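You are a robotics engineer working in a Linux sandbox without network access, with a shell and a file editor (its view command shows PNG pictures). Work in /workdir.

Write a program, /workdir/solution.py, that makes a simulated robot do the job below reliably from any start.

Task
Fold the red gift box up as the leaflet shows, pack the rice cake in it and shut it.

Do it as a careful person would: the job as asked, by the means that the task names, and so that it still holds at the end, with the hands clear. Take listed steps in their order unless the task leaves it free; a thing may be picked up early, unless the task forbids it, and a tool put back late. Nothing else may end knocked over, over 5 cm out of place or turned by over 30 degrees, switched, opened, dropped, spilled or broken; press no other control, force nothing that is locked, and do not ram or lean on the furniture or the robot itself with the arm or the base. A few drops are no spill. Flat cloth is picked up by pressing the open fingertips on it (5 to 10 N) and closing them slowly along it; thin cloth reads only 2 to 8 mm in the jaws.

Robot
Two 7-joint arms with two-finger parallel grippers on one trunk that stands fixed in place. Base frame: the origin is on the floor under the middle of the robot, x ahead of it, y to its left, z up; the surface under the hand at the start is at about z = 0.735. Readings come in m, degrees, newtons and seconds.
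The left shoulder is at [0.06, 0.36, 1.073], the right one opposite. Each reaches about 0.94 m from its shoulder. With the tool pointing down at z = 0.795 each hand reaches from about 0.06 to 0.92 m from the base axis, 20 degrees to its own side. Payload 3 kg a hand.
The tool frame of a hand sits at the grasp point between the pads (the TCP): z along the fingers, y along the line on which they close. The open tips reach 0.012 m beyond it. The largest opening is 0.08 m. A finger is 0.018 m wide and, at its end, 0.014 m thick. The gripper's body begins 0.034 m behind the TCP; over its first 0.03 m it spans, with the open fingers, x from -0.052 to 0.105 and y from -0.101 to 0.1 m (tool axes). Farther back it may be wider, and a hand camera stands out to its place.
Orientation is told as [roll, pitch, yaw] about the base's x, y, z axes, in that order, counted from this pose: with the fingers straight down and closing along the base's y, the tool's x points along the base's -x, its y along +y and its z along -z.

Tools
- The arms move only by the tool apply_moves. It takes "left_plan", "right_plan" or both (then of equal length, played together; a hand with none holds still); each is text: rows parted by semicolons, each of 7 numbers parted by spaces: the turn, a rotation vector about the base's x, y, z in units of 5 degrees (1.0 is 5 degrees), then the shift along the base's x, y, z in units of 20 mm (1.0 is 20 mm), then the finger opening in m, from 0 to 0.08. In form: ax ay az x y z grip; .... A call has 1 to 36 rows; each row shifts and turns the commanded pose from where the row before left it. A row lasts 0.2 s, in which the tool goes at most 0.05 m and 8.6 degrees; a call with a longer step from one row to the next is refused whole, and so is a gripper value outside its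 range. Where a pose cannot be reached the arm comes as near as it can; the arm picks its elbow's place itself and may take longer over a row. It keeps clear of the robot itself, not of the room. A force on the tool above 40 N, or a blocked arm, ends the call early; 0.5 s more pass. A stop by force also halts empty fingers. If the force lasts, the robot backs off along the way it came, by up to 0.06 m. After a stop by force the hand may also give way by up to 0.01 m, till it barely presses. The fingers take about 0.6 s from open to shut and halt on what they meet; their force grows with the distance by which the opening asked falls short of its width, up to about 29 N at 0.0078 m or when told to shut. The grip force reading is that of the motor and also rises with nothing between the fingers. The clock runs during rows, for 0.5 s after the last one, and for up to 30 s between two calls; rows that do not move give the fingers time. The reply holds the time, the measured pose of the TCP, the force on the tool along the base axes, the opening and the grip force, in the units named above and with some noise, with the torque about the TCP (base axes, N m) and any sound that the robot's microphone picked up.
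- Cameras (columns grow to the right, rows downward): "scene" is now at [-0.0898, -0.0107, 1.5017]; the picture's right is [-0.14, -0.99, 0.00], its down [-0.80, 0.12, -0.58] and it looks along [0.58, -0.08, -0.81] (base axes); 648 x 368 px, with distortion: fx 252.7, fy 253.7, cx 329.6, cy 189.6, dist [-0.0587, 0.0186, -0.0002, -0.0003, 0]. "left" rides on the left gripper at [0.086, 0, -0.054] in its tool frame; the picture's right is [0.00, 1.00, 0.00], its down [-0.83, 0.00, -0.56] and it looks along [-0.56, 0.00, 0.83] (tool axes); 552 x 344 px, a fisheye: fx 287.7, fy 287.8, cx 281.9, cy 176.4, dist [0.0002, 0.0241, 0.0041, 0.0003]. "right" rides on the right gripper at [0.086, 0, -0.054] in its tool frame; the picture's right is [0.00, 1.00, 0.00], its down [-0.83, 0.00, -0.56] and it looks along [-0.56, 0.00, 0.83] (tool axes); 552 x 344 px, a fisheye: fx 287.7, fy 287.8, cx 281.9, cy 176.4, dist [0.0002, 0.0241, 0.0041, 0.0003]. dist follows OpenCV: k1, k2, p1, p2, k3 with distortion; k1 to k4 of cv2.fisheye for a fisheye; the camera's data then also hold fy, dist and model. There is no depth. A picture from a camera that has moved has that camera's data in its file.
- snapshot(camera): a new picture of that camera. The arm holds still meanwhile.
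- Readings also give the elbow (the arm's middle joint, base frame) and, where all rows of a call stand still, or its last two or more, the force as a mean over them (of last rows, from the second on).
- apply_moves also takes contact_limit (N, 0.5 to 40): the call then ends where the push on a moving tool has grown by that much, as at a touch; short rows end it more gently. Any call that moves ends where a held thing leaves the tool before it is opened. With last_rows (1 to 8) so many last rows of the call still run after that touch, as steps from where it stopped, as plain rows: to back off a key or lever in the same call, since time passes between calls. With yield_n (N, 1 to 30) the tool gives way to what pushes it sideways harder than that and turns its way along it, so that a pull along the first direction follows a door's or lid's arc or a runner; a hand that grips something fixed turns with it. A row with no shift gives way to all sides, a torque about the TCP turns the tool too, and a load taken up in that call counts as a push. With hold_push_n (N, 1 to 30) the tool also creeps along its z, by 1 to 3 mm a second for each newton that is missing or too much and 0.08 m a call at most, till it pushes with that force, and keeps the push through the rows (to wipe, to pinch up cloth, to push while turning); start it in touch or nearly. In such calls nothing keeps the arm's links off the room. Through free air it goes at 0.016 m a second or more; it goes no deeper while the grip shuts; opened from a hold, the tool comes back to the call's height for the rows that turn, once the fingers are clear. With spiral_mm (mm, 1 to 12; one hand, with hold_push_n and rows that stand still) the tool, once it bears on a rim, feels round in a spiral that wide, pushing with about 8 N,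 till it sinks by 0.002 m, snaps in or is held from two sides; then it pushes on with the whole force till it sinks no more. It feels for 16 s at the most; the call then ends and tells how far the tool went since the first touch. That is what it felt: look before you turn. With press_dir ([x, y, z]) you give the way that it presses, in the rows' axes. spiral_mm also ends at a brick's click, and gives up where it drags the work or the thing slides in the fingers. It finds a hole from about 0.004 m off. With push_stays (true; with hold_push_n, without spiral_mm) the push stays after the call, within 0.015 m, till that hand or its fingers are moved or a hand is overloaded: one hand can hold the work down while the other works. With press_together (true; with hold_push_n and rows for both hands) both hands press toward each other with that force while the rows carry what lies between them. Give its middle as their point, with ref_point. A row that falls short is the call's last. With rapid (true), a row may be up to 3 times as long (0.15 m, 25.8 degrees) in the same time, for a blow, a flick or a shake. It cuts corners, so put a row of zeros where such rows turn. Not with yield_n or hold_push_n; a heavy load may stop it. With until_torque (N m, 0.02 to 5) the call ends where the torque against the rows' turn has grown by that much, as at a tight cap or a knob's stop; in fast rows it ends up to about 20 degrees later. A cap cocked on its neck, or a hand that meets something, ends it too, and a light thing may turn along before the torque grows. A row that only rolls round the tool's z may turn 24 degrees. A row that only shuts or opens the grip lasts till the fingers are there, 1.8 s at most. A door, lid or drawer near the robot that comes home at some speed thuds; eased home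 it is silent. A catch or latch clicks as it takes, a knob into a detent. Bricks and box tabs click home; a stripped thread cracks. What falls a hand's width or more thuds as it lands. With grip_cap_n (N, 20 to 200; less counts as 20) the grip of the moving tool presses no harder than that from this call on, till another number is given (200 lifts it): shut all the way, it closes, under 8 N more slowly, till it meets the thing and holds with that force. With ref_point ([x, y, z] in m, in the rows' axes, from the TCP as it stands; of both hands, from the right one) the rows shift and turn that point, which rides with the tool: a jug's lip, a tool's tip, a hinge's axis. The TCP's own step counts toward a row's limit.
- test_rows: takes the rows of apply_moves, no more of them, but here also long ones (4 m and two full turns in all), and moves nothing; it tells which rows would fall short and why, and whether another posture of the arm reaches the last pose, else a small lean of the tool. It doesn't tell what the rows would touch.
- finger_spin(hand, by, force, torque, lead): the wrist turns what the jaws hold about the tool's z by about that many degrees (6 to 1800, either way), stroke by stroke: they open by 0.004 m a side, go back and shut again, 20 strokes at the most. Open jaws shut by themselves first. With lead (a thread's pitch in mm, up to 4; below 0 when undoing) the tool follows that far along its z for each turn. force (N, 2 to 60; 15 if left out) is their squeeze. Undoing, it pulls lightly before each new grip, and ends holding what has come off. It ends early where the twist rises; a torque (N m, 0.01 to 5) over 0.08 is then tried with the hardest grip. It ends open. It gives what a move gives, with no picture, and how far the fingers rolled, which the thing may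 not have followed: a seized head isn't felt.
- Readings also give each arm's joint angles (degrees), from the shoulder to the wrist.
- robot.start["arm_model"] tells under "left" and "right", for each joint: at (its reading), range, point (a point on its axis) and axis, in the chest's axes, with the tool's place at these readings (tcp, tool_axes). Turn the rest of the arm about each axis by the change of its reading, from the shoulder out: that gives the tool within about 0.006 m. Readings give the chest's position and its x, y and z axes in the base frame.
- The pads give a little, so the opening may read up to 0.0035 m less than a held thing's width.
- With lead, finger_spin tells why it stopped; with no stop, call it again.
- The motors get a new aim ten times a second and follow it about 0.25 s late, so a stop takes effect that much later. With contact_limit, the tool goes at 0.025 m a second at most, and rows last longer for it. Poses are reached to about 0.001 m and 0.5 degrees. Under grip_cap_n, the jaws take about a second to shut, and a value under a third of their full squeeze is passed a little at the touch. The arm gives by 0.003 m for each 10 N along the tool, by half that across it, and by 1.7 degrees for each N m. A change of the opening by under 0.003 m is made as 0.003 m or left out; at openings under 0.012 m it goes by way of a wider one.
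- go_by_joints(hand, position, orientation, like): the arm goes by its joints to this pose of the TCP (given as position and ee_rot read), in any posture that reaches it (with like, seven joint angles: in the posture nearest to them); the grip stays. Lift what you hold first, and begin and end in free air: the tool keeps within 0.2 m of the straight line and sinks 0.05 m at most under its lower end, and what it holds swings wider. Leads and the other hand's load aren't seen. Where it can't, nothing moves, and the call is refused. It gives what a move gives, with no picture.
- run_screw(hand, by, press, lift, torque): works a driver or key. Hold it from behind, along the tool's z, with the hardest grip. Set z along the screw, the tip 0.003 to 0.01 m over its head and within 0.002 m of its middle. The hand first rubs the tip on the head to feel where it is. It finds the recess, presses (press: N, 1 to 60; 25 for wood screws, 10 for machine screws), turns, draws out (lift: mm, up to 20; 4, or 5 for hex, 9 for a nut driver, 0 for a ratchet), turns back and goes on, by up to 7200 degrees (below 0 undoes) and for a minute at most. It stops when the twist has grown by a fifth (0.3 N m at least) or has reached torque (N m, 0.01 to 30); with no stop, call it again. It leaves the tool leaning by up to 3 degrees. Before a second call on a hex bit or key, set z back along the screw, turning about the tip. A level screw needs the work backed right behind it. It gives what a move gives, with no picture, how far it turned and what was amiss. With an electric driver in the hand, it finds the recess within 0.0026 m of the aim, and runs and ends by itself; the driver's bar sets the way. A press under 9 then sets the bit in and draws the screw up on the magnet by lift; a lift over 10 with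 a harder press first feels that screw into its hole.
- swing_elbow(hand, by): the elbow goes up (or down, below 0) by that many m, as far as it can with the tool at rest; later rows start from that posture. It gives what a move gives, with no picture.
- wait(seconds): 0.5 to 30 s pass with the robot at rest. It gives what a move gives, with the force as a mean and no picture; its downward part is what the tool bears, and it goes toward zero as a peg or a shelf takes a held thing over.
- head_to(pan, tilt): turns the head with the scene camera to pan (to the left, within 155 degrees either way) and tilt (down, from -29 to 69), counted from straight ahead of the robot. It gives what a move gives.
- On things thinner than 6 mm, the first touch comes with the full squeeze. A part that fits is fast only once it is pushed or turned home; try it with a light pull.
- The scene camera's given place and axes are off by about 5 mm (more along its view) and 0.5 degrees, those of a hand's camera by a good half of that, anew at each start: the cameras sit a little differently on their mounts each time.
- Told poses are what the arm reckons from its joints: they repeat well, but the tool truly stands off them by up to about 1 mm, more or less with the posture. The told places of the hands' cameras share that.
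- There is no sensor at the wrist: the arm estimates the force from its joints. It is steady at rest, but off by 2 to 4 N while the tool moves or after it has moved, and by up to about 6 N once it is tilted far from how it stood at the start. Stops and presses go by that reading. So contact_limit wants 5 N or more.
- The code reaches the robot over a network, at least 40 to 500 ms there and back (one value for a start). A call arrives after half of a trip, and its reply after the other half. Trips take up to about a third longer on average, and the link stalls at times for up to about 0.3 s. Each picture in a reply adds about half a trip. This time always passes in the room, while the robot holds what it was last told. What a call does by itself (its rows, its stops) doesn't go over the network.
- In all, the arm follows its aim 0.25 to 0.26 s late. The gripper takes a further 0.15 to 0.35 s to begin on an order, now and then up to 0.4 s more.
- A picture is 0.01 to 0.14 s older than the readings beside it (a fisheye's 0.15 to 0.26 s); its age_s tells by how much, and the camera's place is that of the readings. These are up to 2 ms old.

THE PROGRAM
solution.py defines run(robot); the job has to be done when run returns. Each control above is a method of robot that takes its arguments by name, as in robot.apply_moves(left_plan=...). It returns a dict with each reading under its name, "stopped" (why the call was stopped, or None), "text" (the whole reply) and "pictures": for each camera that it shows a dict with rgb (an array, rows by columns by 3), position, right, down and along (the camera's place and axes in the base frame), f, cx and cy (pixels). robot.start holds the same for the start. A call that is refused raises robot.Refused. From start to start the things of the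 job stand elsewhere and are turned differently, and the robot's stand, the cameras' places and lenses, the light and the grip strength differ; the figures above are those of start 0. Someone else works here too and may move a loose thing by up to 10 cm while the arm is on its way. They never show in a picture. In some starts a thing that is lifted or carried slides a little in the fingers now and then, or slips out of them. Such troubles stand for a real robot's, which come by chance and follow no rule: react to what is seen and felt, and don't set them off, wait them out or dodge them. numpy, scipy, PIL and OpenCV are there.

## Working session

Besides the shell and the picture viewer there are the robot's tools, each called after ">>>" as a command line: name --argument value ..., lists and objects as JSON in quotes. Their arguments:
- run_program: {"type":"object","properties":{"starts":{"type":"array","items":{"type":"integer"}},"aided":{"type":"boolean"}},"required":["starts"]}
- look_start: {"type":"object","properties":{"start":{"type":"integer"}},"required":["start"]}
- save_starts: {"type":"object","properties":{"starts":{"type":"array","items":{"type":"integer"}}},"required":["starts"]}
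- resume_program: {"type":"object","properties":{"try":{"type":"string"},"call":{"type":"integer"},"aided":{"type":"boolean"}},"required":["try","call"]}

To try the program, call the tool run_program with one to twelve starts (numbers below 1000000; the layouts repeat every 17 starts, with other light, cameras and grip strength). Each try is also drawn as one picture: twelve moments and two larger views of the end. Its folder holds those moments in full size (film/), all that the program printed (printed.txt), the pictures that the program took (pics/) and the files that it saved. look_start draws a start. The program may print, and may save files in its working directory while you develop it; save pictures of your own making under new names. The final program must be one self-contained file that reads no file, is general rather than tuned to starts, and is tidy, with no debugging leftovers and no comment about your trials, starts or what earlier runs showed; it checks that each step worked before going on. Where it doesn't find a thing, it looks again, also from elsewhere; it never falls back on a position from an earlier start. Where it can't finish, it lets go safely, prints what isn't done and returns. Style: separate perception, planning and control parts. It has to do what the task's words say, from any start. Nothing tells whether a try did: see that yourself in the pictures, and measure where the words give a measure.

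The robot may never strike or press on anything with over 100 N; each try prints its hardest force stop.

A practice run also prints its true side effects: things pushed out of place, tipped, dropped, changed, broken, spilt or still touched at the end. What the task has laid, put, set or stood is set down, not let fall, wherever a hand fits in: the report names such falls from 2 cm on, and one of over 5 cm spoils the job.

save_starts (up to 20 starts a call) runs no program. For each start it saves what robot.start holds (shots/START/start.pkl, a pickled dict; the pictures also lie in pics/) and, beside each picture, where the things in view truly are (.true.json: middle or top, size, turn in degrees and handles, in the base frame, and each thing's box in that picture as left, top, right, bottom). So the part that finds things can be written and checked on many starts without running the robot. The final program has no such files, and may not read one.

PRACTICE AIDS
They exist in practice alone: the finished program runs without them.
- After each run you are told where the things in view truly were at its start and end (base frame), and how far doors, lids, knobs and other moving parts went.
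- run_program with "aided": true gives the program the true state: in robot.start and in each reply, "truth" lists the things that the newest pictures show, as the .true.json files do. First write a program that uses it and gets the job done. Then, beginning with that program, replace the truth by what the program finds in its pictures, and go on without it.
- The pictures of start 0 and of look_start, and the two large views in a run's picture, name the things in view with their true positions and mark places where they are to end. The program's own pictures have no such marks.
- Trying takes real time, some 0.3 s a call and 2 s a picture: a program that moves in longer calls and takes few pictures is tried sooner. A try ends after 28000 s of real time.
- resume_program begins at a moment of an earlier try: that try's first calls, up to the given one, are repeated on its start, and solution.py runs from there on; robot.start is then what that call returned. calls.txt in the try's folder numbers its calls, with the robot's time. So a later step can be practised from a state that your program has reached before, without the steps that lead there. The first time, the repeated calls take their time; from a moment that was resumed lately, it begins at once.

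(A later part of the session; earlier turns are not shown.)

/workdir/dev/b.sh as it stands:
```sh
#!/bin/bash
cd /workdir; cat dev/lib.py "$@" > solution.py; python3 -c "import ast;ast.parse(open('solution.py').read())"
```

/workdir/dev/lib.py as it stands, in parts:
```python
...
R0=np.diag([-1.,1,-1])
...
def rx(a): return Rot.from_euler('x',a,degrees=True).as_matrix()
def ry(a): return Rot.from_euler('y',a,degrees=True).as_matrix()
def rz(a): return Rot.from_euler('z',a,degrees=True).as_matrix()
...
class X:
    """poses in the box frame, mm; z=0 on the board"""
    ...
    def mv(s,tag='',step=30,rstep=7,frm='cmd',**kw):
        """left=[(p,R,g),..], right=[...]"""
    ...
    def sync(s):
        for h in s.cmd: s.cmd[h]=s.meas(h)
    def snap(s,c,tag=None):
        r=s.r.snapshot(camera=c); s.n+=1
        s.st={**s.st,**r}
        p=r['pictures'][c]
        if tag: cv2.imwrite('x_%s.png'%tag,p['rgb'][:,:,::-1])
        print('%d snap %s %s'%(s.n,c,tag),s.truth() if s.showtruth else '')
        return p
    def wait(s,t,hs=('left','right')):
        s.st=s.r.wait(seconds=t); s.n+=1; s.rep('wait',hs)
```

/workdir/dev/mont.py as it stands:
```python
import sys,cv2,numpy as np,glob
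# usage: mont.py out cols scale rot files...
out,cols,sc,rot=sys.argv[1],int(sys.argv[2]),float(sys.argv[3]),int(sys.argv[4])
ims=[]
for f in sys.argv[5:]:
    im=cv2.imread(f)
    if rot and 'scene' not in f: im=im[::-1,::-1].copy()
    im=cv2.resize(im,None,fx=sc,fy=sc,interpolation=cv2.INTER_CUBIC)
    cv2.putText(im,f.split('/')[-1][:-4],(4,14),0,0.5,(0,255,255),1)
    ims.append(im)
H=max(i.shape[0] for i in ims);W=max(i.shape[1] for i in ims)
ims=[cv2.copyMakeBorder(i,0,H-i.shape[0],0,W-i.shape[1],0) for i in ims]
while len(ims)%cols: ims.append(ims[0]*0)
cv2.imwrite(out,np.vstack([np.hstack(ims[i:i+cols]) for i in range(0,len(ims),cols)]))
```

>>> resume_program --try "runs/007_start2" --call 4 --aided true

```text
start 2: the program ran to its end; ended at 17 s after 7 calls; force stops 0; side effects: gift box is still touched; picture: runs/008_start2/film.png
truly, at the start (base frame, m): red gift box middle [0.37, -0.021, 0.745], turned -90.0 degrees; rice cake middle [0.546, 0.253, 0.765], turned -139.0 degrees; red gift box inside top [0.374, -0.021, 0.747], turned -90.0 degrees; red gift box right lid wing middle [0.52, -0.128, 0.745], turned to 0.0 degrees (shut 90.0, open 0.0); red gift box right back ear middle [0.445, -0.135, 0.745], turned to 0.0 degrees (shut 90.0, open 0.0); gift box leaflet middle [0.734, -0.019, 0.877], turned -90.0 degrees; red gift box lid middle [0.521, -0.02, 0.745], turned to -0.0 degrees (shut 90.0, open 0.0); red gift box left lid wing middle [0.52, 0.088, 0.745], turned to 0.0 degrees (shut 90.0, open 0.0); red gift box tuck flap middle [0.591, -0.02, 0.745], turned to -0.0 degrees (shut 90.0, open 0.0); gift box work board middle [0.555, -0.02, 0.739], turned -90.0 degrees; red gift box left inner wall middle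 [0.369, 0.172, 0.745], turned to -0.0 degrees (shut 90.0, open 0.0); red gift box left back ear middle [0.444, 0.095, 0.745], turned to 0.0 degrees (shut 90.0, open 0.0); red gift box back wall middle [0.446, -0.02, 0.745], turned to -0.0 degrees (shut 90.0, open 0.0); red gift box right outer wall middle [0.37, -0.149, 0.745], turned to 0.0 degrees (shut 90.0, open 0.0); red gift box left wall top middle [0.37, 0.14, 0.745], turned to -0.0 degrees (shut 90.0, open 0.0); red gift box right wall top middle [0.371, -0.181, 0.745], turned to -0.0 degrees (shut 90.0, open 0.0)
truly, at the end (base frame, m): red gift box middle [0.37, -0.021, 0.745], turned -90.0 degrees; rice cake middle [0.546, 0.253, 0.765], turned -139.0 degrees; red gift box inside top [0.374, -0.021, 0.747], turned -90.0 degrees; red gift box right inner wall middle [0.371, -0.213, 0.747], turned to 1.3 degrees (shut 90.0, open 0.0); red gift box left outer wall middle [0.37, 0.107, 0.745], turned to 0.0 degrees (shut 90.0, open 0.0); red gift box right wall top middle [0.371, -0.181, 0.746], turned to 1.2 degrees (shut 90.0, open 0.0); red gift box left back ear middle [0.444, 0.095, 0.745], turned to 0.0 degrees (shut 90.0, open 0.0); red gift box left front ear middle [0.295, 0.094, 0.745], turned to 0.0 degrees (shut 90.0, open 0.0); red gift box front wall middle [0.294, -0.021, 0.745], turned to 0.0 degrees (shut 90.0, open 0.0); red gift box back wall middle [0.446, -0.02, 0.745], turned to 0.0 degrees (shut 90.0, open 0.0); red gift box right outer wall middle [0.371, -0.149, 0.746], turned to 0.0 degrees (shut 90.0, open 0.0); red gift box left wall top middle [0.37, 0.14, 0.745], turned to -0.0 degrees (shut 90.0, open 0.0); red gift box right back ear middle [0.445, -0.135, 0.745], turned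 to 0.0 degrees (shut 90.0, open 0.0); red gift box left inner wall middle [0.37, 0.172, 0.745], turned to -0.0 degrees (shut 90.0, open 0.0); red gift box right front ear middle [0.296, -0.136, 0.745], turned to 0.0 degrees (shut 90.0, open 0.0); red gift box left lid wing middle [0.52, 0.088, 0.745], turned to 0.0 degrees (shut 90.0, open 0.0)
truly, parts that move: red gift box right lid wing turns from 90 (shut) to 0 (open) degrees: 0 at the start, 0 to 0 on the way, 0 at the end; red gift box right back ear turns from 90 (shut) to 0 (open) degrees: 0 at the start, 0 to 0 on the way, 0 at the end; red gift box lid turns from 90 (shut) to 0 (open) degrees: -0 at the start, -0 to -0 on the way, -0 at the end; red gift box left lid wing turns from 90 (shut) to 0 (open) degrees: 0 at the start, 0 to 0 on the way, 0 at the end; red gift box tuck flap turns from 90 (shut) to 0 (open) degrees: -0 at the start, -0 to -0 on the way, -0 at the end; red gift box left inner wall turns from 90 (shut) to 0 (open) degrees: -0 at the start, -0 to -0 on the way, -0 at the end; red gift box left back ear turns from 90 (shut) to 0 (open) degrees: 0 at the start, 0 to 0 on the way, 0 at the end; red gift box back wall turns from 90 (shut) to 0 (open) degrees: -0 at the start, -0 to -0 on the way, 0 at the end
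1 push t=9.6 | l p[ 0.2 58.1 15.2] e[ 0.2 -1.9  5.7] r0.2 F[-1.1  0.8 16.6] g50.2/0 | r p[  24.5 -233.5   12.4] e[-0.5 -1.5  1.4] r0.1 F[ 0.4 -2.3  4.1] g0.0/31 # box[0. 0. 1.] y-90 t0
2 push t=10.7 | l p[ 0.3 58.1 15.2] e[ 0.3 -1.9  5.7] r0.2 F[-0.8  0.5 16.2] g50.2/0 | r p[  24.1 -231.7   12.3] e[-0.9 -1.2  1.3] r0.1 F[-0.3 -2.   3.7] g0.0/31 # box[0. 0. 1.] y-90 t0
3 push t=11.7 | l p[ 0.3 58.1 15.2] e[ 0.3 -1.9  5.7] r0.2 F[-0.8  0.5 16.1] g50.2/1 | r p[  24.7 -229.7   12.4] e[-0.3 -0.2  1.4] r0.1 F[-1.6 -1.8  3.8] g0.0/30 # box[0. 0. 1.] y-90 t0
4 push t=12.8 | l p[ 0.3 58.1 15.2] e[ 0.3 -1.9  5.7] r0.2 F[-0.9  0.5 16.4] g50.2/0 | r p[  24.7 -229.7   12.4] e[-0.3 -0.7  1.4] r0.1 F[-0.8 -1.5  3.7] g0.0/31 # box[0. 0. 1.] y-90 t0
5 push t=13.8 | l p[ 0.3 58.1 15.2] e[ 0.3 -1.9  5.7] r0.2 F[-0.9  0.7 16.3] g50.2/0 | r p[  24.6 -229.4   12.4] e[-0.4 -0.9  1.4] r0.1 F[-0.7 -3.5  3.8] g0.0/31 # box[0. 0. 1.] y-90 t0
6 push t=14.9 | l p[ 0.3 58.1 15.2] e[ 0.3 -1.9  5.7] r0.2 F[-0.9  0.7 16.4] g50.2/1 | r p[  24.6 -229.4   12.4] e[-0.4 -1.4  1.4] r0.1 F[-0.6 -3.4  3.9] g0.0/30 # box[0. 0. 1.] y-90 t0
7 lift t=16.9 | l p[ 0.3 58.1 15.2] e[ 0.3 -1.9  5.7] r0.2 F[-0.8  0.7 16.4] g50.2/0 | r p[  25.  -215.5   45. ] e[ 0.  -0.5  0. ] r0.2 F[ 1.1 -0.1  1.1] g0.0/31 # box[0. 0. 1.] y-90 t0 ri=1 rt=1
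```

```bash
cd /workdir; cat > dev/e7.py <<'E'
def run(robot):
    x=X(robot)
    RL=rz(-90)@R0; RR=rz(90)@R0
    Rp=rx(2.5)@R0
    x.mv('a',left=((0,120,200),RL,60),right=((0,-240,200),Rp,80))
    x.snap('right');x.snap('left')
    x.mv('a',left=((0,70,20),RL,50),right=((-25,-187,22),Rp,80))
    x.mv('pressL',left=((0,70,10.5),),right=((-25,-187,14.5),),step=2)
    x.mv('push',right=((-25,-181,14.5),),step=2)
    x.mv('push',right=((-25,-179,14.5),),step=2)
    x.mv('lift',right=[((-25,v,z),) for z,v in [(18,-178.5),(24,-177.5),(30,-175.5)]],step=6)
    x.mv('lift',right=[((-25,v,z),) for z,v in [(37,-172),(47,-166)]],step=6)
    x.snap('left','a')
    x.mv('lift',right=[((-25,v,z),) for z,v in [(57,-155),(62,-140)]],step=6)
    x.snap('left','b')
    x.mv('lift',right=[((-25,v,z),) for z,v in [(62,-190),(150,-190)]],step=10)
    x.snap('left','c')
    # drag the blank to the front
    x.mv('drag',left=((-35,70,10.5),),step=5)
    x.mv('a',right=((-160,-70,150),R0,0))
    x.snap('right')
    x.mv('a',right=((-160,-70,20),R0,0))
    x.mv('a',right=((-160,-70,4.5),R0,0),step=4)
    x.mv('push',right=((-147,-70,4.5),R0,0),step=3)
    for th in [10,25,45,70]:
        t=np.radians(th)
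        x.mv('lift',right=((-81.5-57*np.cos(t)-9,-70,4.5+50*np.sin(t)),),step=3)
    x.snap('right','d')
    x.mv('back',right=((-150,-70,50),),step=5)
    x.wait(10)
    x.snap('scene','e')
E
dev/b.sh dev/e7.py
```

```text
(no output)
```

>>> run_program --starts '[1]' --aided true

```text
start 1: the program ran to its end; ended at 50 s after 28 calls; force stops 0; side effects: gift box is still touched; gift box front is still touched; picture: runs/009_start1/film.png
truly, at the start (base frame, m): red gift box middle [0.425, -0.085, 0.745], turned -91.0 degrees; rice cake middle [0.563, 0.227, 0.761], turned 50.0 degrees; red gift box inside top [0.429, -0.085, 0.747], turned -91.0 degrees; red gift box right lid wing middle [0.574, -0.195, 0.745], turned to 0.0 degrees (shut 90.0, open 0.0); red gift box right back ear middle [0.499, -0.201, 0.745], turned to 0.0 degrees (shut 90.0, open 0.0); red gift box right wall top middle [0.424, -0.246, 0.745], turned to -0.0 degrees (shut 90.0, open 0.0); red gift box right inner wall middle [0.423, -0.278, 0.745], turned to -0.0 degrees (shut 90.0, open 0.0); red gift box right outer wall middle [0.424, -0.213, 0.745], turned to 0.0 degrees (shut 90.0, open 0.0); red gift box lid middle [0.576, -0.086, 0.745], turned to -0.0 degrees (shut 90.0, open 0.0); gift box leaflet middle [0.789, -0.089, 0.877], turned -91.0 degrees; red gift box back wall middle [0.501, -0.086, 0.745], turned to -0.0 degrees (shut 90.0, open 0.0); gift box work board middle [0.61, -0.087, 0.739], turned -91.0 degrees; red gift box tuck flap middle [0.646, -0.087, 0.745], turned to -0.0 degrees (shut 90.0, open 0.0); red gift box right front ear middle [0.35, -0.199, 0.745], turned to -0.0 degrees (shut 90.0, open 0.0); red gift box left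 inner wall middle [0.427, 0.108, 0.745], turned to -0.0 degrees (shut 90.0, open 0.0); red gift box left lid wing middle [0.576, 0.022, 0.745], turned to 0.0 degrees (shut 90.0, open 0.0)
truly, at the end (base frame, m): red gift box middle [0.406, -0.083, 0.745], turned -90.0 degrees; rice cake middle [0.563, 0.227, 0.761], turned 50.0 degrees; red gift box inside top [0.41, -0.083, 0.747], turned -90.0 degrees; red gift box left outer wall middle [0.405, 0.045, 0.745], turned to 0.0 degrees (shut 90.0, open 0.0); red gift box left front ear middle [0.33, 0.031, 0.746], turned to 0.0 degrees (shut 90.0, open 0.0); red gift box front wall middle [0.33, -0.084, 0.745], turned to 0.0 degrees (shut 90.0, open 0.0); red gift box left wall top middle [0.404, 0.077, 0.745], turned to -0.0 degrees (shut 90.0, open 0.0); red gift box left back ear middle [0.479, 0.032, 0.745], turned to 0.0 degrees (shut 90.0, open 0.0); red gift box right front ear middle [0.332, -0.199, 0.745], turned to 0.0 degrees (shut 90.0, open 0.0); red gift box back wall middle [0.482, -0.083, 0.745], turned to -0.0 degrees (shut 90.0, open 0.0); red gift box left inner wall middle [0.404, 0.109, 0.745], turned to -0.0 degrees (shut 90.0, open 0.0); red gift box left lid wing middle [0.555, 0.026, 0.745], turned to 0.0 degrees (shut 90.0, open 0.0); red gift box right outer wall middle [0.406, -0.211, 0.746], turned to 0.3 degrees (shut 90.0, open 0.0); red gift box lid middle [0.556, -0.082, 0.745], turned to 0.0 degrees (shut 90.0, open 0.0); red gift box right wall top middle [0.407, -0.244, 0.746], turned to 0.8 degrees (shut 90.0, open 0.0); red gift box right inner wall middle [0.407, -0.276, 0.747], turned to 0.9 degrees (shut 90.0, open 0.0)
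truly, parts that move: red gift box right lid wing turns from 90 (shut) to 0 (open) degrees: 0 at the start, 0 to 0 on the way, 0 at the end; red gift box right back ear turns from 90 (shut) to 0 (open) degrees: 0 at the start, 0 to 0 on the way, 0 at the end; red gift box right wall top turns from 90 (shut) to 0 (open) degrees: -0 at the start, -0 to 0.8 on the way, 0.8 at the end; red gift box right inner wall turns from 90 (shut) to 0 (open) degrees: -0 at the start, -0 to 0.9 on the way, 0.9 at the end; red gift box right outer wall turns from 90 (shut) to 0 (open) degrees: 0 at the start, 0 to 0.6 on the way, 0.3 at the end; red gift box lid turns from 90 (shut) to 0 (open) degrees: -0 at the start, -0 to -0 on the way, 0 at the end; red gift box back wall turns from 90 (shut) to 0 (open) degrees: -0 at the start, -0 to -0 on the way, -0 at the end; red gift box tuck flap turns from 90 (shut) to 0 (open) degrees: -0 at the start, -0 to -0 on the way, -0 at the end
175.4   29.9] e[ 0.5  0.1 -0.1] r0.1 F[ 2.7 -1.2  2.9] g79.9/0 # box[1. 2. 1.] y-91 t0 ri=1 ro=1 rt=1
9 lift t=12.8 | r p[ -24.4 -165.8   47. ] e[0.6 0.2 0. ] r0.2 F[ 3.1 -0.6  0.9] g79.9/0 # box[1. 2. 1.] y-91 t0 ri=1 ro=1 rt=1
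10 snap left a box[1. 2. 1.] y-91 t0 ri=1 ro=1 rt=1
11 lift t=14.9 | r p[ -24.4 -140.2   62. ] e[ 0.6 -0.2  0. ] r0.1 F[ 2.8 -1.5  2.6] g79.9/0 # box[1. 2. 1.] y-91 t0 ri=1 ro=1 rt=1
12 snap left b box[1. 2. 1.] y-91 t0 ri=1 ro=1 rt=1
13 lift t=18.6 | r p[ -24.6 -190.   150.4] e[0.4 0.  0.4] r0.1 F[ 0.9 -2.3  1.5] g79.9/0 # box[1. 2. 1.] y-91 t0 ri=1 ro=1 rt=1
14 snap left c box[1. 2. 1.] y-91 t0 ri=1 ro=1 rt=1
15 drag t=20.9 | l p[-33.   68.9  15.5] e[ 2.  -1.1  5. ] r0.2 F[3.2 1.1 8.8] g49.9/0 # box[-19.    1.7   1. ] y-90 t0 ri=1 rt=1
16 a t=22.9 | r p[-159.7  -69.8  149.7] e[ 0.3  0.2 -0.3] r0.3 F[ 0.8 -2.6  0.9] g0.0/30 # box[-19.    1.7   1. ] y-90 t0 rt=1
17 snap right None box[-19.    1.7   1. ] y-90 t0 rt=1
18 a t=26.0 | r p[-159.3  -69.7   19.3] e[ 0.7  0.3 -0.7] r0.1 F[ 1.4 -2.   1. ] g0.0/31 # box[-19.    1.7   1. ] y-90 t0 ri=1 rt=1
19 a t=27.4 | r p[-159.9  -70.1    4.2] e[ 0.1 -0.1 -0.3] r0.1 F[ 0.3 -1.2  0.7] g0.0/31 # box[-19.    1.7   1. ] y-90 t0 ri=1 rt=1
20 push t=29.8 | r p[-146.5  -69.3    4.3] e[ 0.5  0.7 -0.2] r0.1 F[ 1.4 -2.5  2.3] g0.0/31 # box[-19.    1.7   1. ] y-90 t0 ri=1 rt=1
21 lift t=31.1 | r p[-146.5  -69.6   13. ] e[ 0.1  0.4 -0.2] r0.1 F[ 1.  -1.4  1.3] g0.0/31 # box[-19.    1.7   1. ] y-90 t0 ri=1 rt=1
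22 lift t=32.7 | r p[-141.6  -69.8   26.3] e[0.6 0.2 0.7] r0.1 F[ 0.  -1.5  2.5] g0.0/30 # box[-19.    1.7   1. ] y-90 t0 ri=1 rt=1
23 lift t=35.1 | r p[-137.   -69.    32.6] e[-6.2  1.  -7.3] r0.1 F[1.8 0.1 3. ] g0.0/31 # box[-19.    1.7   1. ] y-90 t0 ri=1 rt=1
24 lift t=35.9 | r p[-137.   -69.    32.6] e[-27.    1.  -18.9] r0.1 F[ 1.7 -0.2  2.8] g0.0/30 <<right hand out of reach, approached as far as the arm can: row 1 (row 1: the arm would meet the other arm; short by 0.003 m and 0.0 degrees)>> # box[-19.    1.7   1. ] y-90 t0 ri=1 rt=1
25 snap right d box[-19.    1.7   1. ] y-90 t0 ri=1 rt=1
26 back t=38.6 | r p[-176.1  -69.4   30.5] e[-26.1   0.6 -19.5] r0.1 F[ 1.4 -2.4  1.9] g0.0/31 # box[-19.    1.7   1. ] y-90 t0 ri=1 rt=1
27 wait t=49.3 | l p[-33.7  69.2  15.4] e[ 1.3 -0.8  4.9] r0.2 F[ 1.4  1.4 10.3] g49.9/0 | r p[-175.9  -69.4   30.6] e[-25.9   0.6 -19.4] r0.1 F[ 1.5 -2.4  1.9] g0.0/30 # box[-19.    1.7   1. ] y-90 t0 ri=1 rt=1
28 snap scene e box[-19.    1.7   1. ] y-90 t0 ri=1 rt=1
```

```bash
cd /workdir/runs/009_start1; sed -n 4,8p printed.txt; python3 ../../dev/mont.py /workdir/dev/a.png 2 1.3 1 x_d.png x_e.png
```

```text
4 a t=5.9 | l p[-0.9 69.8 20.3] e[-0.9 -0.2  0.3] r0.2 F[-0.5  0.7  0.9] g49.9/0 | r p[ -24.5 -186.4   21.5] e[ 0.5  0.6 -0.5] r0.2 F[-0.8 -2.   3. ] g79.9/0 # box[0. 0. 1.] y-91 t0
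5 pressL t=7.5 | l p[ 0.1 69.6 15.5] e[ 0.1 -0.4  5. ] r0.1 F[-2.1  3.9 10.6] g50.2/0 | r p[ -24.5 -186.3   14.8] e[0.5 0.7 0.3] r0.2 F[ 1.5 -2.7  2.4] g79.9/0 # box[0. 0. 1.] y-91 t0
6 push t=8.8 | r p[ -24.  -181.7   14.7] e[ 1.  -0.7  0.2] r0.2 F[ 3.6 -2.8  2.3] g79.9/0 # box[0. 0. 1.] y-91 t0
7 push t=9.7 | r p[ -24.5 -180.9   14.3] e[ 0.5 -1.9 -0.2] r0.2 F[ 3.4 -8.2  2.5] g79.9/0 # box[0. 0. 1.] y-91 t0
8 lift t=11.4 | r p[ -24.5 -175.4   29.9] e[ 0.5  0.1 -0.1] r0.1 F[ 2.7 -1.2  2.9] g79.9/0 # box[1. 2. 1.] y-91 t0 ri=1 ro=1 rt=1
```

View /workdir/dev/a.png

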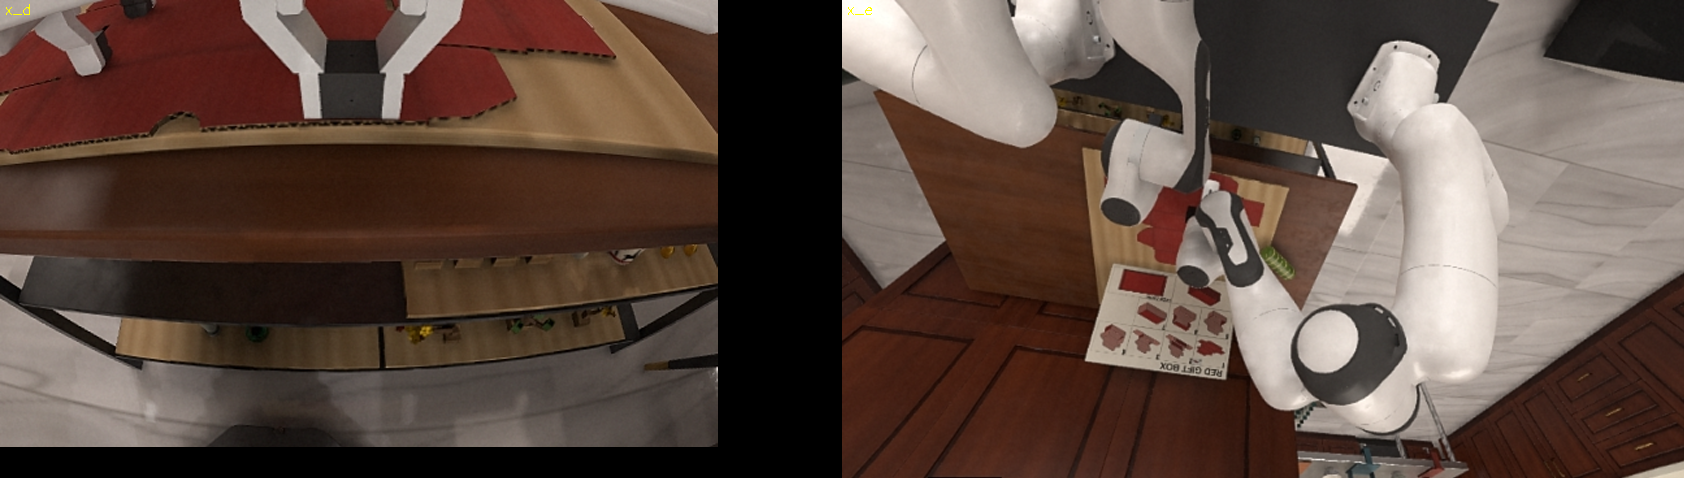

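```bash
cd /workdir; cat >> dev/lib.py <<'E'
def at(R,q,P): return np.array(P,float)-R@np.array(q,float)
def cs(a): return np.cos(np.radians(a)),np.sin(np.radians(a))
RL=rz(-90)@R0; RR=rz(90)@R0
E
cat > dev/e8.py <<'E'
def run(robot):
    x=X(robot)
    x.mv('a',left=((65,195,200),RL,0),right=((65,-195,200),RR,0))
    x.snap('right');x.snap('left')
    x.mv('a',left=((65,195,20),),right=((65,-195,20),))
    x.mv('a',left=((65,195,12.6),),right=((65,-195,12.6),),step=3)
    x.mv('slide',left=((16,195,12.6),),right=((16,-195,12.6),),step=4)
    x.mv('up',left=((20,195,60),),right=((20,-195,60),))
    b=[t for t in x.st['truth'] if t['name']=='red gift box'][0]
    x.O[:2]=b['centre'][:2]; x.sync()
    Rp=ry(-18)@RR; q=(0,40,12)
    x.mv('a',left=[((15,75,60),RL,20),((15,75,20),)],right=[(at(Rp,q,(-110,-60,60)),Rp,80),(at(Rp,q,(-110,-60,10)),)])
    x.mv('pressL',left=((15,75,10.5),),right=(at(Rp,q,(-110,-60,-3.5)),),step=3)
    q2=(0,40,8)
    def P(th,r): c,s=cs(th); return (at(Rp,q2,(-46.5-r*c,-60,r*s)),)
    x.mv('push',right=P(0,58),step=2)
    x.mv('lift',right=[P(5,57.5),P(10,56),P(20,53)],step=3)
    x.snap('right','a')
    x.mv('lift',right=[P(30,50),P(45,48)],step=4)
    x.mv('back',right=[P(30,50),P(10,50)],step=4)
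    x.mv('lift',right=[P(30,50),P(60,48),P(75,48),P(90,48)],step=4)
    x.snap('right','b')
    x.wait(2)
    x.mv('back',right=[P(60,50),P(30,50)],step=4)
    x.wait(10)
    x.mv('lift',right=[P(60,48),P(90,48),P(110,48)],step=4)
    x.mv('back',right=[P(90,48),P(60,50),P(30,50)],step=4)
    x.wait(10);x.wait(30)
    x.snap('right','c');x.snap('scene','scene')
E
dev/b.sh dev/e8.py
```

```text
(no output)
```

>>> run_program --starts '[1]' --aided true

```text
start 1: the program ran to its end; ended at 96 s after 25 calls; force stops 0; side effects: gift box is still touched; picture: runs/010_start1/film.png
truly, at the start (base frame, m): red gift box middle [0.425, -0.085, 0.745], turned -91.0 degrees; rice cake middle [0.563, 0.227, 0.761], turned 50.0 degrees; red gift box inside top [0.429, -0.085, 0.747], turned -91.0 degrees; red gift box right lid wing middle [0.574, -0.195, 0.745], turned to 0.0 degrees (shut 90.0, open 0.0); red gift box right back ear middle [0.499, -0.201, 0.745], turned to 0.0 degrees (shut 90.0, open 0.0); red gift box right wall top middle [0.424, -0.246, 0.745], turned to -0.0 degrees (shut 90.0, open 0.0); red gift box right inner wall middle [0.423, -0.278, 0.745], turned to -0.0 degrees (shut 90.0, open 0.0); red gift box right outer wall middle [0.424, -0.213, 0.745], turned to 0.0 degrees (shut 90.0, open 0.0); red gift box lid middle [0.576, -0.086, 0.745], turned to -0.0 degrees (shut 90.0, open 0.0); gift box leaflet middle [0.789, -0.089, 0.877], turned -91.0 degrees; red gift box back wall middle [0.501, -0.086, 0.745], turned to -0.0 degrees (shut 90.0, open 0.0); gift box work board middle [0.61, -0.087, 0.739], turned -91.0 degrees; red gift box tuck flap middle [0.646, -0.087, 0.745], turned to -0.0 degrees (shut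 90.0, open 0.0); red gift box right front ear middle [0.35, -0.199, 0.745], turned to -0.0 degrees (shut 90.0, open 0.0); red gift box left inner wall middle [0.427, 0.108, 0.745], turned to -0.0 degrees (shut 90.0, open 0.0); red gift box left lid wing middle [0.576, 0.022, 0.745], turned to 0.0 degrees (shut 90.0, open 0.0)
truly, at the end (base frame, m): red gift box middle [0.394, -0.085, 0.745], turned -85.0 degrees; rice cake middle [0.562, 0.228, 0.761], turned 50.0 degrees; red gift box inside top [0.398, -0.085, 0.747], turned -85.0 degrees; red gift box left outer wall middle [0.383, 0.043, 0.746], turned to 0.8 degrees (shut 90.0, open 0.0); red gift box front wall middle [0.319, -0.092, 0.75], turned to 8.2 degrees (shut 90.0, open 0.0); red gift box left back ear middle [0.458, 0.036, 0.746], turned to 1.4 degrees (shut 90.0, open 0.0); red gift box right front ear middle [0.331, -0.206, 0.749], turned to 0.0 degrees (shut 90.0, open 0.0); red gift box left wall top middle [0.38, 0.075, 0.746], turned to -0.0 degrees (shut 90.0, open 0.0); red gift box back wall middle [0.47, -0.078, 0.745], turned to 0.0 degrees (shut 90.0, open 0.0); red gift box left front ear middle [0.31, 0.023, 0.749], turned to 0.0 degrees (shut 90.0, open 0.0); red gift box right outer wall middle [0.406, -0.212, 0.745], turned to -0.0 degrees (shut 90.0, open 0.0); red gift box left inner wall middle [0.377, 0.107, 0.747], turned to 0.0 degrees (shut 90.0, open 0.0); red gift box right wall top middle [0.408, -0.245, 0.745], turned to 0.0 degrees (shut 90.0, open 0.0); red gift box left lid wing middle [0.534, 0.036, 0.746], turned to 1.4 degrees (shut 90.0, open 0.0); red gift box lid middle [0.544, -0.072, 0.745], turned to -0.0 degrees (shut 90.0, open 0.0); red gift box right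 back ear middle [0.479, -0.193, 0.745], turned to 0.0 degrees (shut 90.0, open 0.0)
truly, parts that move: red gift box right lid wing turns from 90 (shut) to 0 (open) degrees: 0 at the start, 0 to 0 on the way, 0 at the end; red gift box right back ear turns from 90 (shut) to 0 (open) degrees: 0 at the start, 0 to 0 on the way, 0 at the end; red gift box right wall top turns from 90 (shut) to 0 (open) degrees: -0 at the start, -0 to -0 on the way, 0 at the end; red gift box right inner wall turns from 90 (shut) to 0 (open) degrees: -0 at the start, -0 to -0 on the way, -0 at the end; red gift box right outer wall turns from 90 (shut) to 0 (open) degrees: 0 at the start, 0 to 0 on the way, -0 at the end; red gift box lid turns from 90 (shut) to 0 (open) degrees: -0 at the start, -0 to -0 on the way, -0 at the end; red gift box back wall turns from 90 (shut) to 0 (open) degrees: -0 at the start, -0 to 0.3 on the way, 0 at the end; red gift box tuck flap turns from 90 (shut) to 0 (open) degrees: -0 at the start, -0 to -0 on the way, -0 at the end
r0.1 F[ 0.3 -1.3  0.3] g19.9/0 | r p[-76.  -60.   33.1] e[-0.3 -0.  -0.7] r0.2 F[ 1.6 -2.5  0.1] g79.9/0 # box[0. 0. 1.] y-91 t0
9 pressL t=15.4 | l p[16.  74.5 15.5] e[ 1.  -0.5  5. ] r0.1 F[-1.9  2.6 12.8] g20.2/1 | r p[-75.4 -60.1  20. ] e[ 0.3 -0.1 -0.3] r0.2 F[ 0.4 -2.5  1.5] g79.9/0 # box[0. 0. 1.] y-91 t0
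10 push t=16.9 | r p[-68.5 -60.   19.9] e[ 0.5 -0.  -0.1] r0.2 F[ 0.7 -1.8  2.1] g79.9/0 # box[1. 0. 1.] y-90 t0
11 lift t=19.1 | r p[-61.8 -60.9  36.9] e[-1.1 -0.9 -1.2] r0.5 F[-4.4 -5.  -0.4] g79.9/0 # F=12 box[ 5.  -0.9  4. ] y-89 t1 lbe=1 lo=1 lw=1
12 snap right a F=12 box[ 5.  -0.9  4. ] y-89 t1 lbe=1 lo=1 lw=1
13 lift t=21.4 | r p[-46.5 -61.4  52.6] e[-1.7 -1.4 -1.3] r0.6 F[-4.3 -5.5 -1.6] g79.9/0 # F=26 box[12.   0.2  4. ] y-85 t2 lbe=2 lo=2 lw=1
14 back t=23.8 | r p[-60.  -60.   27.8] e[ 0.2  0.  -0.9] r0.2 F[ 1.4 -0.5  0.1] g79.9/0 # F=8 box[10.  -0.8  1. ] y-85 t0 lbe=1 lo=1 lw=1
15 lift t=28.5 | r p[-10.1 -59.9  67.7] e[ 0.9  0.1 -0.3] r0.2 F[ 1.3 -2.7  2.4] g79.9/0 # F=8 box[10.  -0.8  1. ] y-85 t0 lbe=1 lo=1 lw=1
16 snap right b F=8 box[10.  -0.8  1. ] y-85 t0 lbe=1 lo=1 lw=1
17 wait t=31.3 | l p[18.1 73.7 15.3] e[ 3.1 -1.3  4.8] r0.2 F[ 3.3  1.7 11.3] g19.7/0 | r p[-10.1 -59.9  67.8] e[ 0.9  0.1 -0.2] r0.2 F[ 1.4 -2.9  2.4] g79.9/0 # F=8 box[10.  -0.8  1. ] y-85 t0 lbe=1 lo=1 lw=1
18 back t=34.8 | r p[-53.6 -59.6  44.9] e[ 0.7  0.4 -0.1] r0.2 F[ 1.  -0.7  1.5] g79.9/0 # F=8 box[10.  -0.8  1. ] y-85 t0 lbe=1 lo=1 lw=1
19 wait t=45.4 | l p[17.9 73.6 15.3] e[ 2.9 -1.4  4.8] r0.2 F[ 2.8  1.4 11.4] g19.7/0 | r p[-53.7 -59.6  44.9] e[ 0.6  0.4 -0.1] r0.2 F[ 1.1 -0.6  1.6] g79.9/0 # F=8 box[10.  -0.8  1. ] y-85 t0 lbe=1 lo=1 lw=1
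20 lift t=49.9 | r p[  6.2 -60.   64.1] e[ 0.8 -0.  -1. ] r0.2 F[0.7 0.1 3.2] g79.9/0 # F=8 box[10.  -0.8  1. ] y-85 t0 lbe=1 lo=1 lw=1
21 back t=54.3 | r p[-53.4 -59.2  44.8] e[ 0.9  0.8 -0.2] r0.2 F[ 2.1 -1.3  0.2] g79.9/0 # F=8 box[10.  -0.8  1. ] y-85 t0 lbe=1 lo=1 lw=1
22 wait t=65.0 | l p[17.7 73.4 15.3] e[ 2.7 -1.6  4.8] r0.2 F[ 2.1  1.2 11.3] g19.7/0 | r p[-53.4 -59.3  44.7] e[ 0.9  0.7 -0.3] r0.2 F[ 2.1 -1.5  0.4] g79.9/0 # F=8 box[ 9.  -0.8  1. ] y-85 t0 lbe=1 lo=1 lw=1
23 wait t=95.6 | l p[17.4 73.3 15.5] e[ 2.4 -1.7  5. ] r0.2 F[ 1.7  1.  11.2] g19.7/0 | r p[-53.4 -59.4  44.7] e[ 0.9  0.6 -0.3] r0.2 F[ 2.1 -1.4  0.1] g79.9/0 # F=8 box[ 9.  -0.8  1. ] y-85 t0 lbe=1 lo=1 lw=1
24 snap right c F=8 box[ 9.  -0.8  1. ] y-85 t0 lbe=1 lo=1 lw=1
25 snap scene scene F=8 box[ 9.  -0.8  1. ] y-85 t0 lbe=1 lo=1 lw=1
```

```bash
cd /workdir; cat > dev/e9.py <<'E'
def run(robot):
    x=X(robot,(0.425,-0.085),-1)
    x.g={'left':0,'right':0}
    b=[t for t in x.st['truth'] if t['name']=='red gift box'][0]
    x.O[:2]=b['centre'][:2]; x.sync()
    Rp=rx(20)@ry(-18)@RR; q=(-8,40,12)
    Rl=rx(-22)@RL; ql=(8,0,12)
    v=-20
    x.mv('a',left=[(at(Rl,ql,(5,40,50)),Rl,55),(at(Rl,ql,(5,40,10)),)],right=[(at(Rp,(8,40,12),(-110,v-16,60)),Rp,80),(at(Rp,(8,40,12),(-110,v-16,10)),)])
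    x.mv('pressL',left=(at(Rl,ql,(5,40,-4.5)),),right=(at(Rp,(8,40,12),(-110,v-16,-4)),),step=3)
    q2=(0,40,6)
    def P(th,r): c,s=cs(th); return (at(Rp,q2,(-46.5-r*c,v-8,r*s+1)),)
    x.both=True
    x.mv('push',right=P(0,58),step=2)
    x.mv('lift',right=[P(5,57),P(10,54),P(20,49)],step=3)
    x.snap('right','a')
    x.both=False
    for th in (30,45,60,75,90):
        x.mv('lift',right=[P(th-15,44),P(th,43)],step=4)
        x.mv('back',right=[P(th-15,43),P(max(th-35,5),44)],step=4)
    x.snap('right','b')
    x.wait(10)
    x.snap('scene','scene')
E
dev/b.sh dev/e9.py; cat runs/010_start1/calls.txt | head -8
```

```text
1 3.4 s apply_moves
2 3.6 s snapshot
3 3.8 s snapshot
4 5.7 s apply_moves
5 7.0 s apply_moves
6 10.2 s apply_moves
7 11.3 s apply_moves
8 13.8 s apply_moves
```

>>> resume_program --try "runs/010_start1" --call 7 --aided true

```text
start 1: the program ran to its end; ended at 54 s after 18 calls; force stops 0; side effects: gift box is still touched; picture: runs/011_start1/film.png
truly, at the start (base frame, m): red gift box middle [0.425, -0.085, 0.745], turned -91.0 degrees; rice cake middle [0.563, 0.227, 0.761], turned 50.0 degrees; red gift box inside top [0.429, -0.085, 0.747], turned -91.0 degrees; red gift box right lid wing middle [0.574, -0.195, 0.745], turned to 0.0 degrees (shut 90.0, open 0.0); red gift box right back ear middle [0.499, -0.201, 0.745], turned to 0.0 degrees (shut 90.0, open 0.0); red gift box right wall top middle [0.424, -0.246, 0.745], turned to -0.0 degrees (shut 90.0, open 0.0); red gift box right inner wall middle [0.423, -0.278, 0.745], turned to -0.0 degrees (shut 90.0, open 0.0); red gift box right outer wall middle [0.424, -0.213, 0.745], turned to 0.0 degrees (shut 90.0, open 0.0); red gift box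 lid middle [0.576, -0.086, 0.745], turned to -0.0 degrees (shut 90.0, open 0.0); gift box leaflet middle [0.789, -0.089, 0.877], turned -91.0 degrees; red gift box back wall middle [0.501, -0.086, 0.745], turned to -0.0 degrees (shut 90.0, open 0.0); gift box work board middle [0.61, -0.087, 0.739], turned -91.0 degrees; red gift box tuck flap middle [0.646, -0.087, 0.745], turned to -0.0 degrees (shut 90.0, open 0.0); red gift box right front ear middle [0.35, -0.199, 0.745], turned to -0.0 degrees (shut 90.0, open 0.0); red gift box left inner wall middle [0.427, 0.108, 0.745], turned to -0.0 degrees (shut 90.0, open 0.0); red gift box left lid wing middle [0.576, 0.022, 0.745], turned to 0.0 degrees (shut 90.0, open 0.0)
truly, at the end (base frame, m): red gift box middle [0.395, -0.081, 0.745], turned -87.0 degrees; rice cake middle [0.562, 0.227, 0.761], turned 50.0 degrees; red gift box inside top [0.399, -0.081, 0.747], turned -87.0 degrees; red gift box front wall middle [0.319, -0.085, 0.745], turned to 0.0 degrees (shut 90.0, open 0.0); red gift box back wall middle [0.471, -0.078, 0.745], turned to 0.0 degrees (shut 90.0, open 0.0); red gift box left outer wall middle [0.389, 0.047, 0.746], turned to 0.1 degrees (shut 90.0, open 0.0); red gift box right front ear middle [0.325, -0.2, 0.746], turned to 0.0 degrees (shut 90.0, open 0.0); red gift box left back ear middle [0.464, 0.037, 0.745], turned to 0.0 degrees (shut 90.0, open 0.0); red gift box left front ear middle [0.315, 0.03, 0.745], turned to 0.0 degrees (shut 90.0, open 0.0); red gift box right outer wall middle [0.4, -0.209, 0.746], turned to 0.0 degrees (shut 90.0, open 0.0); red gift box left wall top middle [0.387, 0.079, 0.746], turned to -0.0 degrees (shut 90.0, open 0.0); red gift box right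 wall top middle [0.402, -0.242, 0.746], turned to -0.0 degrees (shut 90.0, open 0.0); red gift box lid middle [0.545, -0.075, 0.745], turned to -0.0 degrees (shut 90.0, open 0.0); red gift box right back ear middle [0.474, -0.193, 0.745], turned to 0.0 degrees (shut 90.0, open 0.0); red gift box left inner wall middle [0.386, 0.111, 0.746], turned to 0.0 degrees (shut 90.0, open 0.0); red gift box left lid wing middle [0.54, 0.034, 0.745], turned to 0.0 degrees (shut 90.0, open 0.0)
truly, parts that move: red gift box right lid wing turns from 90 (shut) to 0 (open) degrees: 0 at the start, 0 to 0 on the way, 0 at the end; red gift box right back ear turns from 90 (shut) to 0 (open) degrees: 0 at the start, 0 to 0 on the way, 0 at the end; red gift box right wall top turns from 90 (shut) to 0 (open) degrees: -0 at the start, -0 to -0 on the way, -0 at the end; red gift box right inner wall turns from 90 (shut) to 0 (open) degrees: -0 at the start, -0 to -0 on the way, -0 at the end; red gift box right outer wall turns from 90 (shut) to 0 (open) degrees: 0 at the start, 0 to 0 on the way, 0 at the end; red gift box lid turns from 90 (shut) to 0 (open) degrees: -0 at the start, -0 to -0 on the way, -0 at the end; red gift box back wall turns from 90 (shut) to 0 (open) degrees: -0 at the start, -0 to -0 on the way, 0 at the end; red gift box tuck flap turns from 90 (shut) to 0 (open) degrees: -0 at the start, -0 to -0 on the way, -0 at the end
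1 a t=15.8 | l p[ 6.4 36.3 24.7] e[ 1.4 -0.8  0.6] r0.2 F[ 1.   1.  -0.3] g54.7/0 | r p[-75.2 -36.5  34.3] e[ 0.5  0.1 -0.8] r0.2 F[ 1.4 -1.1  1.8] g79.9/0 # box[0. 0. 1.] y-91 t0
2 pressL t=17.4 | l p[ 5.9 36.8 17.7] e[ 0.9 -0.3  8.1] r0.2 F[-4.7  5.7 22. ] g54.7/0 | r p[-75.1 -36.7  20.9] e[ 0.6 -0.1 -0.2] r0.2 F[ 2.6  0.6 -0.8] g79.9/0 # box[0. 0. 1.] y-91 t0
3 push t=19.1 | l p[ 6.  36.7 17.7] e[ 1.  -0.4  8.1] r0.2 F[-3.9  5.2 21.2] g54.7/0 | r p[-70.6 -35.1  20.1] e[-2.3 -1.   2.1] r1.1 F[-5.8 -7.2 10.2] g79.9/0 # box[0. 0. 1.] y-91 t0
4 lift t=21.3 | l p[10.  37.8 17.6] e[5.  0.7 8. ] r0.3 F[ 4.3  4.9 18.7] g54.2/0 | r p[-58.9 -34.9  34. ] e[-2.5 -0.8 -0.7] r0.7 F[-7.2 -4.  -2.6] g79.9/0 # F=11 box[8.9 3.2 1. ] y-88 t0
5 snap right a F=11 box[8.9 3.2 1. ] y-88 t0
6 lift t=23.2 | r p[-46.2 -33.4  39.1] e[ 1.3  0.8 -0.4] r0.2 F[ 0.6 -2.5  0.9] g79.9/0 # box[9.9 3.2 1. ] y-87 t0
7 back t=24.9 | r p[-49.3 -33.7  28.1] e[4.8 0.5 6.3] r1.0 F[11.9 -2.4 27. ] g77.8/0 # box[9.9 3.2 1. ] y-87 t0
8 lift t=27.1 | r p[-39.8 -33.5  47.7] e[ 0.9  0.7 -0.7] r0.2 F[ 0.1 -1.8  0.4] g79.9/0 # box[9.9 3.2 1. ] y-87 t0
9 back t=29.1 | r p[-50.8 -34.4  28.8] e[ 2.8 -0.2  3.2] r0.7 F[11.1 -0.5 18.3] g78.7/0 # box[9.9 3.2 1. ] y-87 t0
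10 lift t=31.8 | r p[-31.  -33.9  54. ] e[ 0.8  0.2 -1.2] r0.2 F[ 1.9 -1.3  1. ] g79.9/0 # box[9.9 3.2 1. ] y-87 t0
11 back t=33.8 | r p[-50.  -34.   35.6] e[ 0.2  0.2 -1. ] r0.2 F[2.2 0.3 2. ] g79.9/0 # box[9.9 3.2 1. ] y-87 t0
12 lift t=36.5 | r p[-20.3 -33.6  58.5] e[ 1.1  0.6 -1. ] r0.2 F[ 0.9 -2.2  0.3] g79.9/0 # box[9.9 3.2 1. ] y-87 t0
13 back t=38.5 | r p[-43.3 -33.   45.3] e[ 0.7  1.2 -1. ] r0.2 F[ 1.2 -2.2  0.7] g79.9/0 # box[9.9 3.2 1. ] y-87 t0
14 lift t=41.1 | r p[-10.  -33.6  60.5] e[ 0.3  0.6 -0.5] r0.2 F[ 1.3 -0.7  0.7] g79.9/0 # box[9.9 3.2 1. ] y-87 t0
15 back t=43.2 | r p[-35.4 -33.1  53. ] e[ 0.1  1.1 -1. ] r0.2 F[1.6 0.3 1.7] g79.9/0 # box[9.9 3.2 1. ] y-87 t0
16 snap right b box[9.9 3.2 1. ] y-87 t0
17 wait t=54.1 | l p[ 9.4 37.3 17.7] e[4.4 0.2 8.1] r0.3 F[ 3.3  3.8 18.8] g54.0/0 | r p[-35.3 -33.2  53. ] e[ 0.2  1.  -1. ] r0.2 F[1.6 0.2 1.5] g79.9/0 # box[9.9 3.2 1. ] y-87 t0
18 snap scene scene box[9.9 3.2 1. ] y-87 t0
```

```bash
cd /workdir; cat > dev/e10.py <<'E'
def run(robot):
    x=X(robot)
    x.mv('a',left=((0,240,200),RL,36),right=((0,-240,200),RR,36))
    x.snap('right');x.snap('left')
    def S(tag,pts,step): x.mv(tag,left=[((0,v,z),) for v,z in pts],right=[((0,-v,z),) for v,z in pts],step=step)
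    S('a',[(236,20)],30)
    S('a',[(236,12.2)],3)
    S('push',[(229,12.2)],2)
    S('lift',[(228.7,15),(228,19),(226.5,24)],3)
    S('lift',[(223,32),(217,42)],3)
    x.snap('left','a')
    S('lift',[(205,50),(190,50)],4)
    S('back',[(215,40)],4)
    for v,b in [(160,200),(130,180),(110,160),(95,150)]:
        S('fold',[(v,48)],5)
        S('back',[(b,48)],5)
    x.wait(20)
    x.snap('scene','scene')
E
dev/b.sh dev/e10.py
```

```text
(no output)
```

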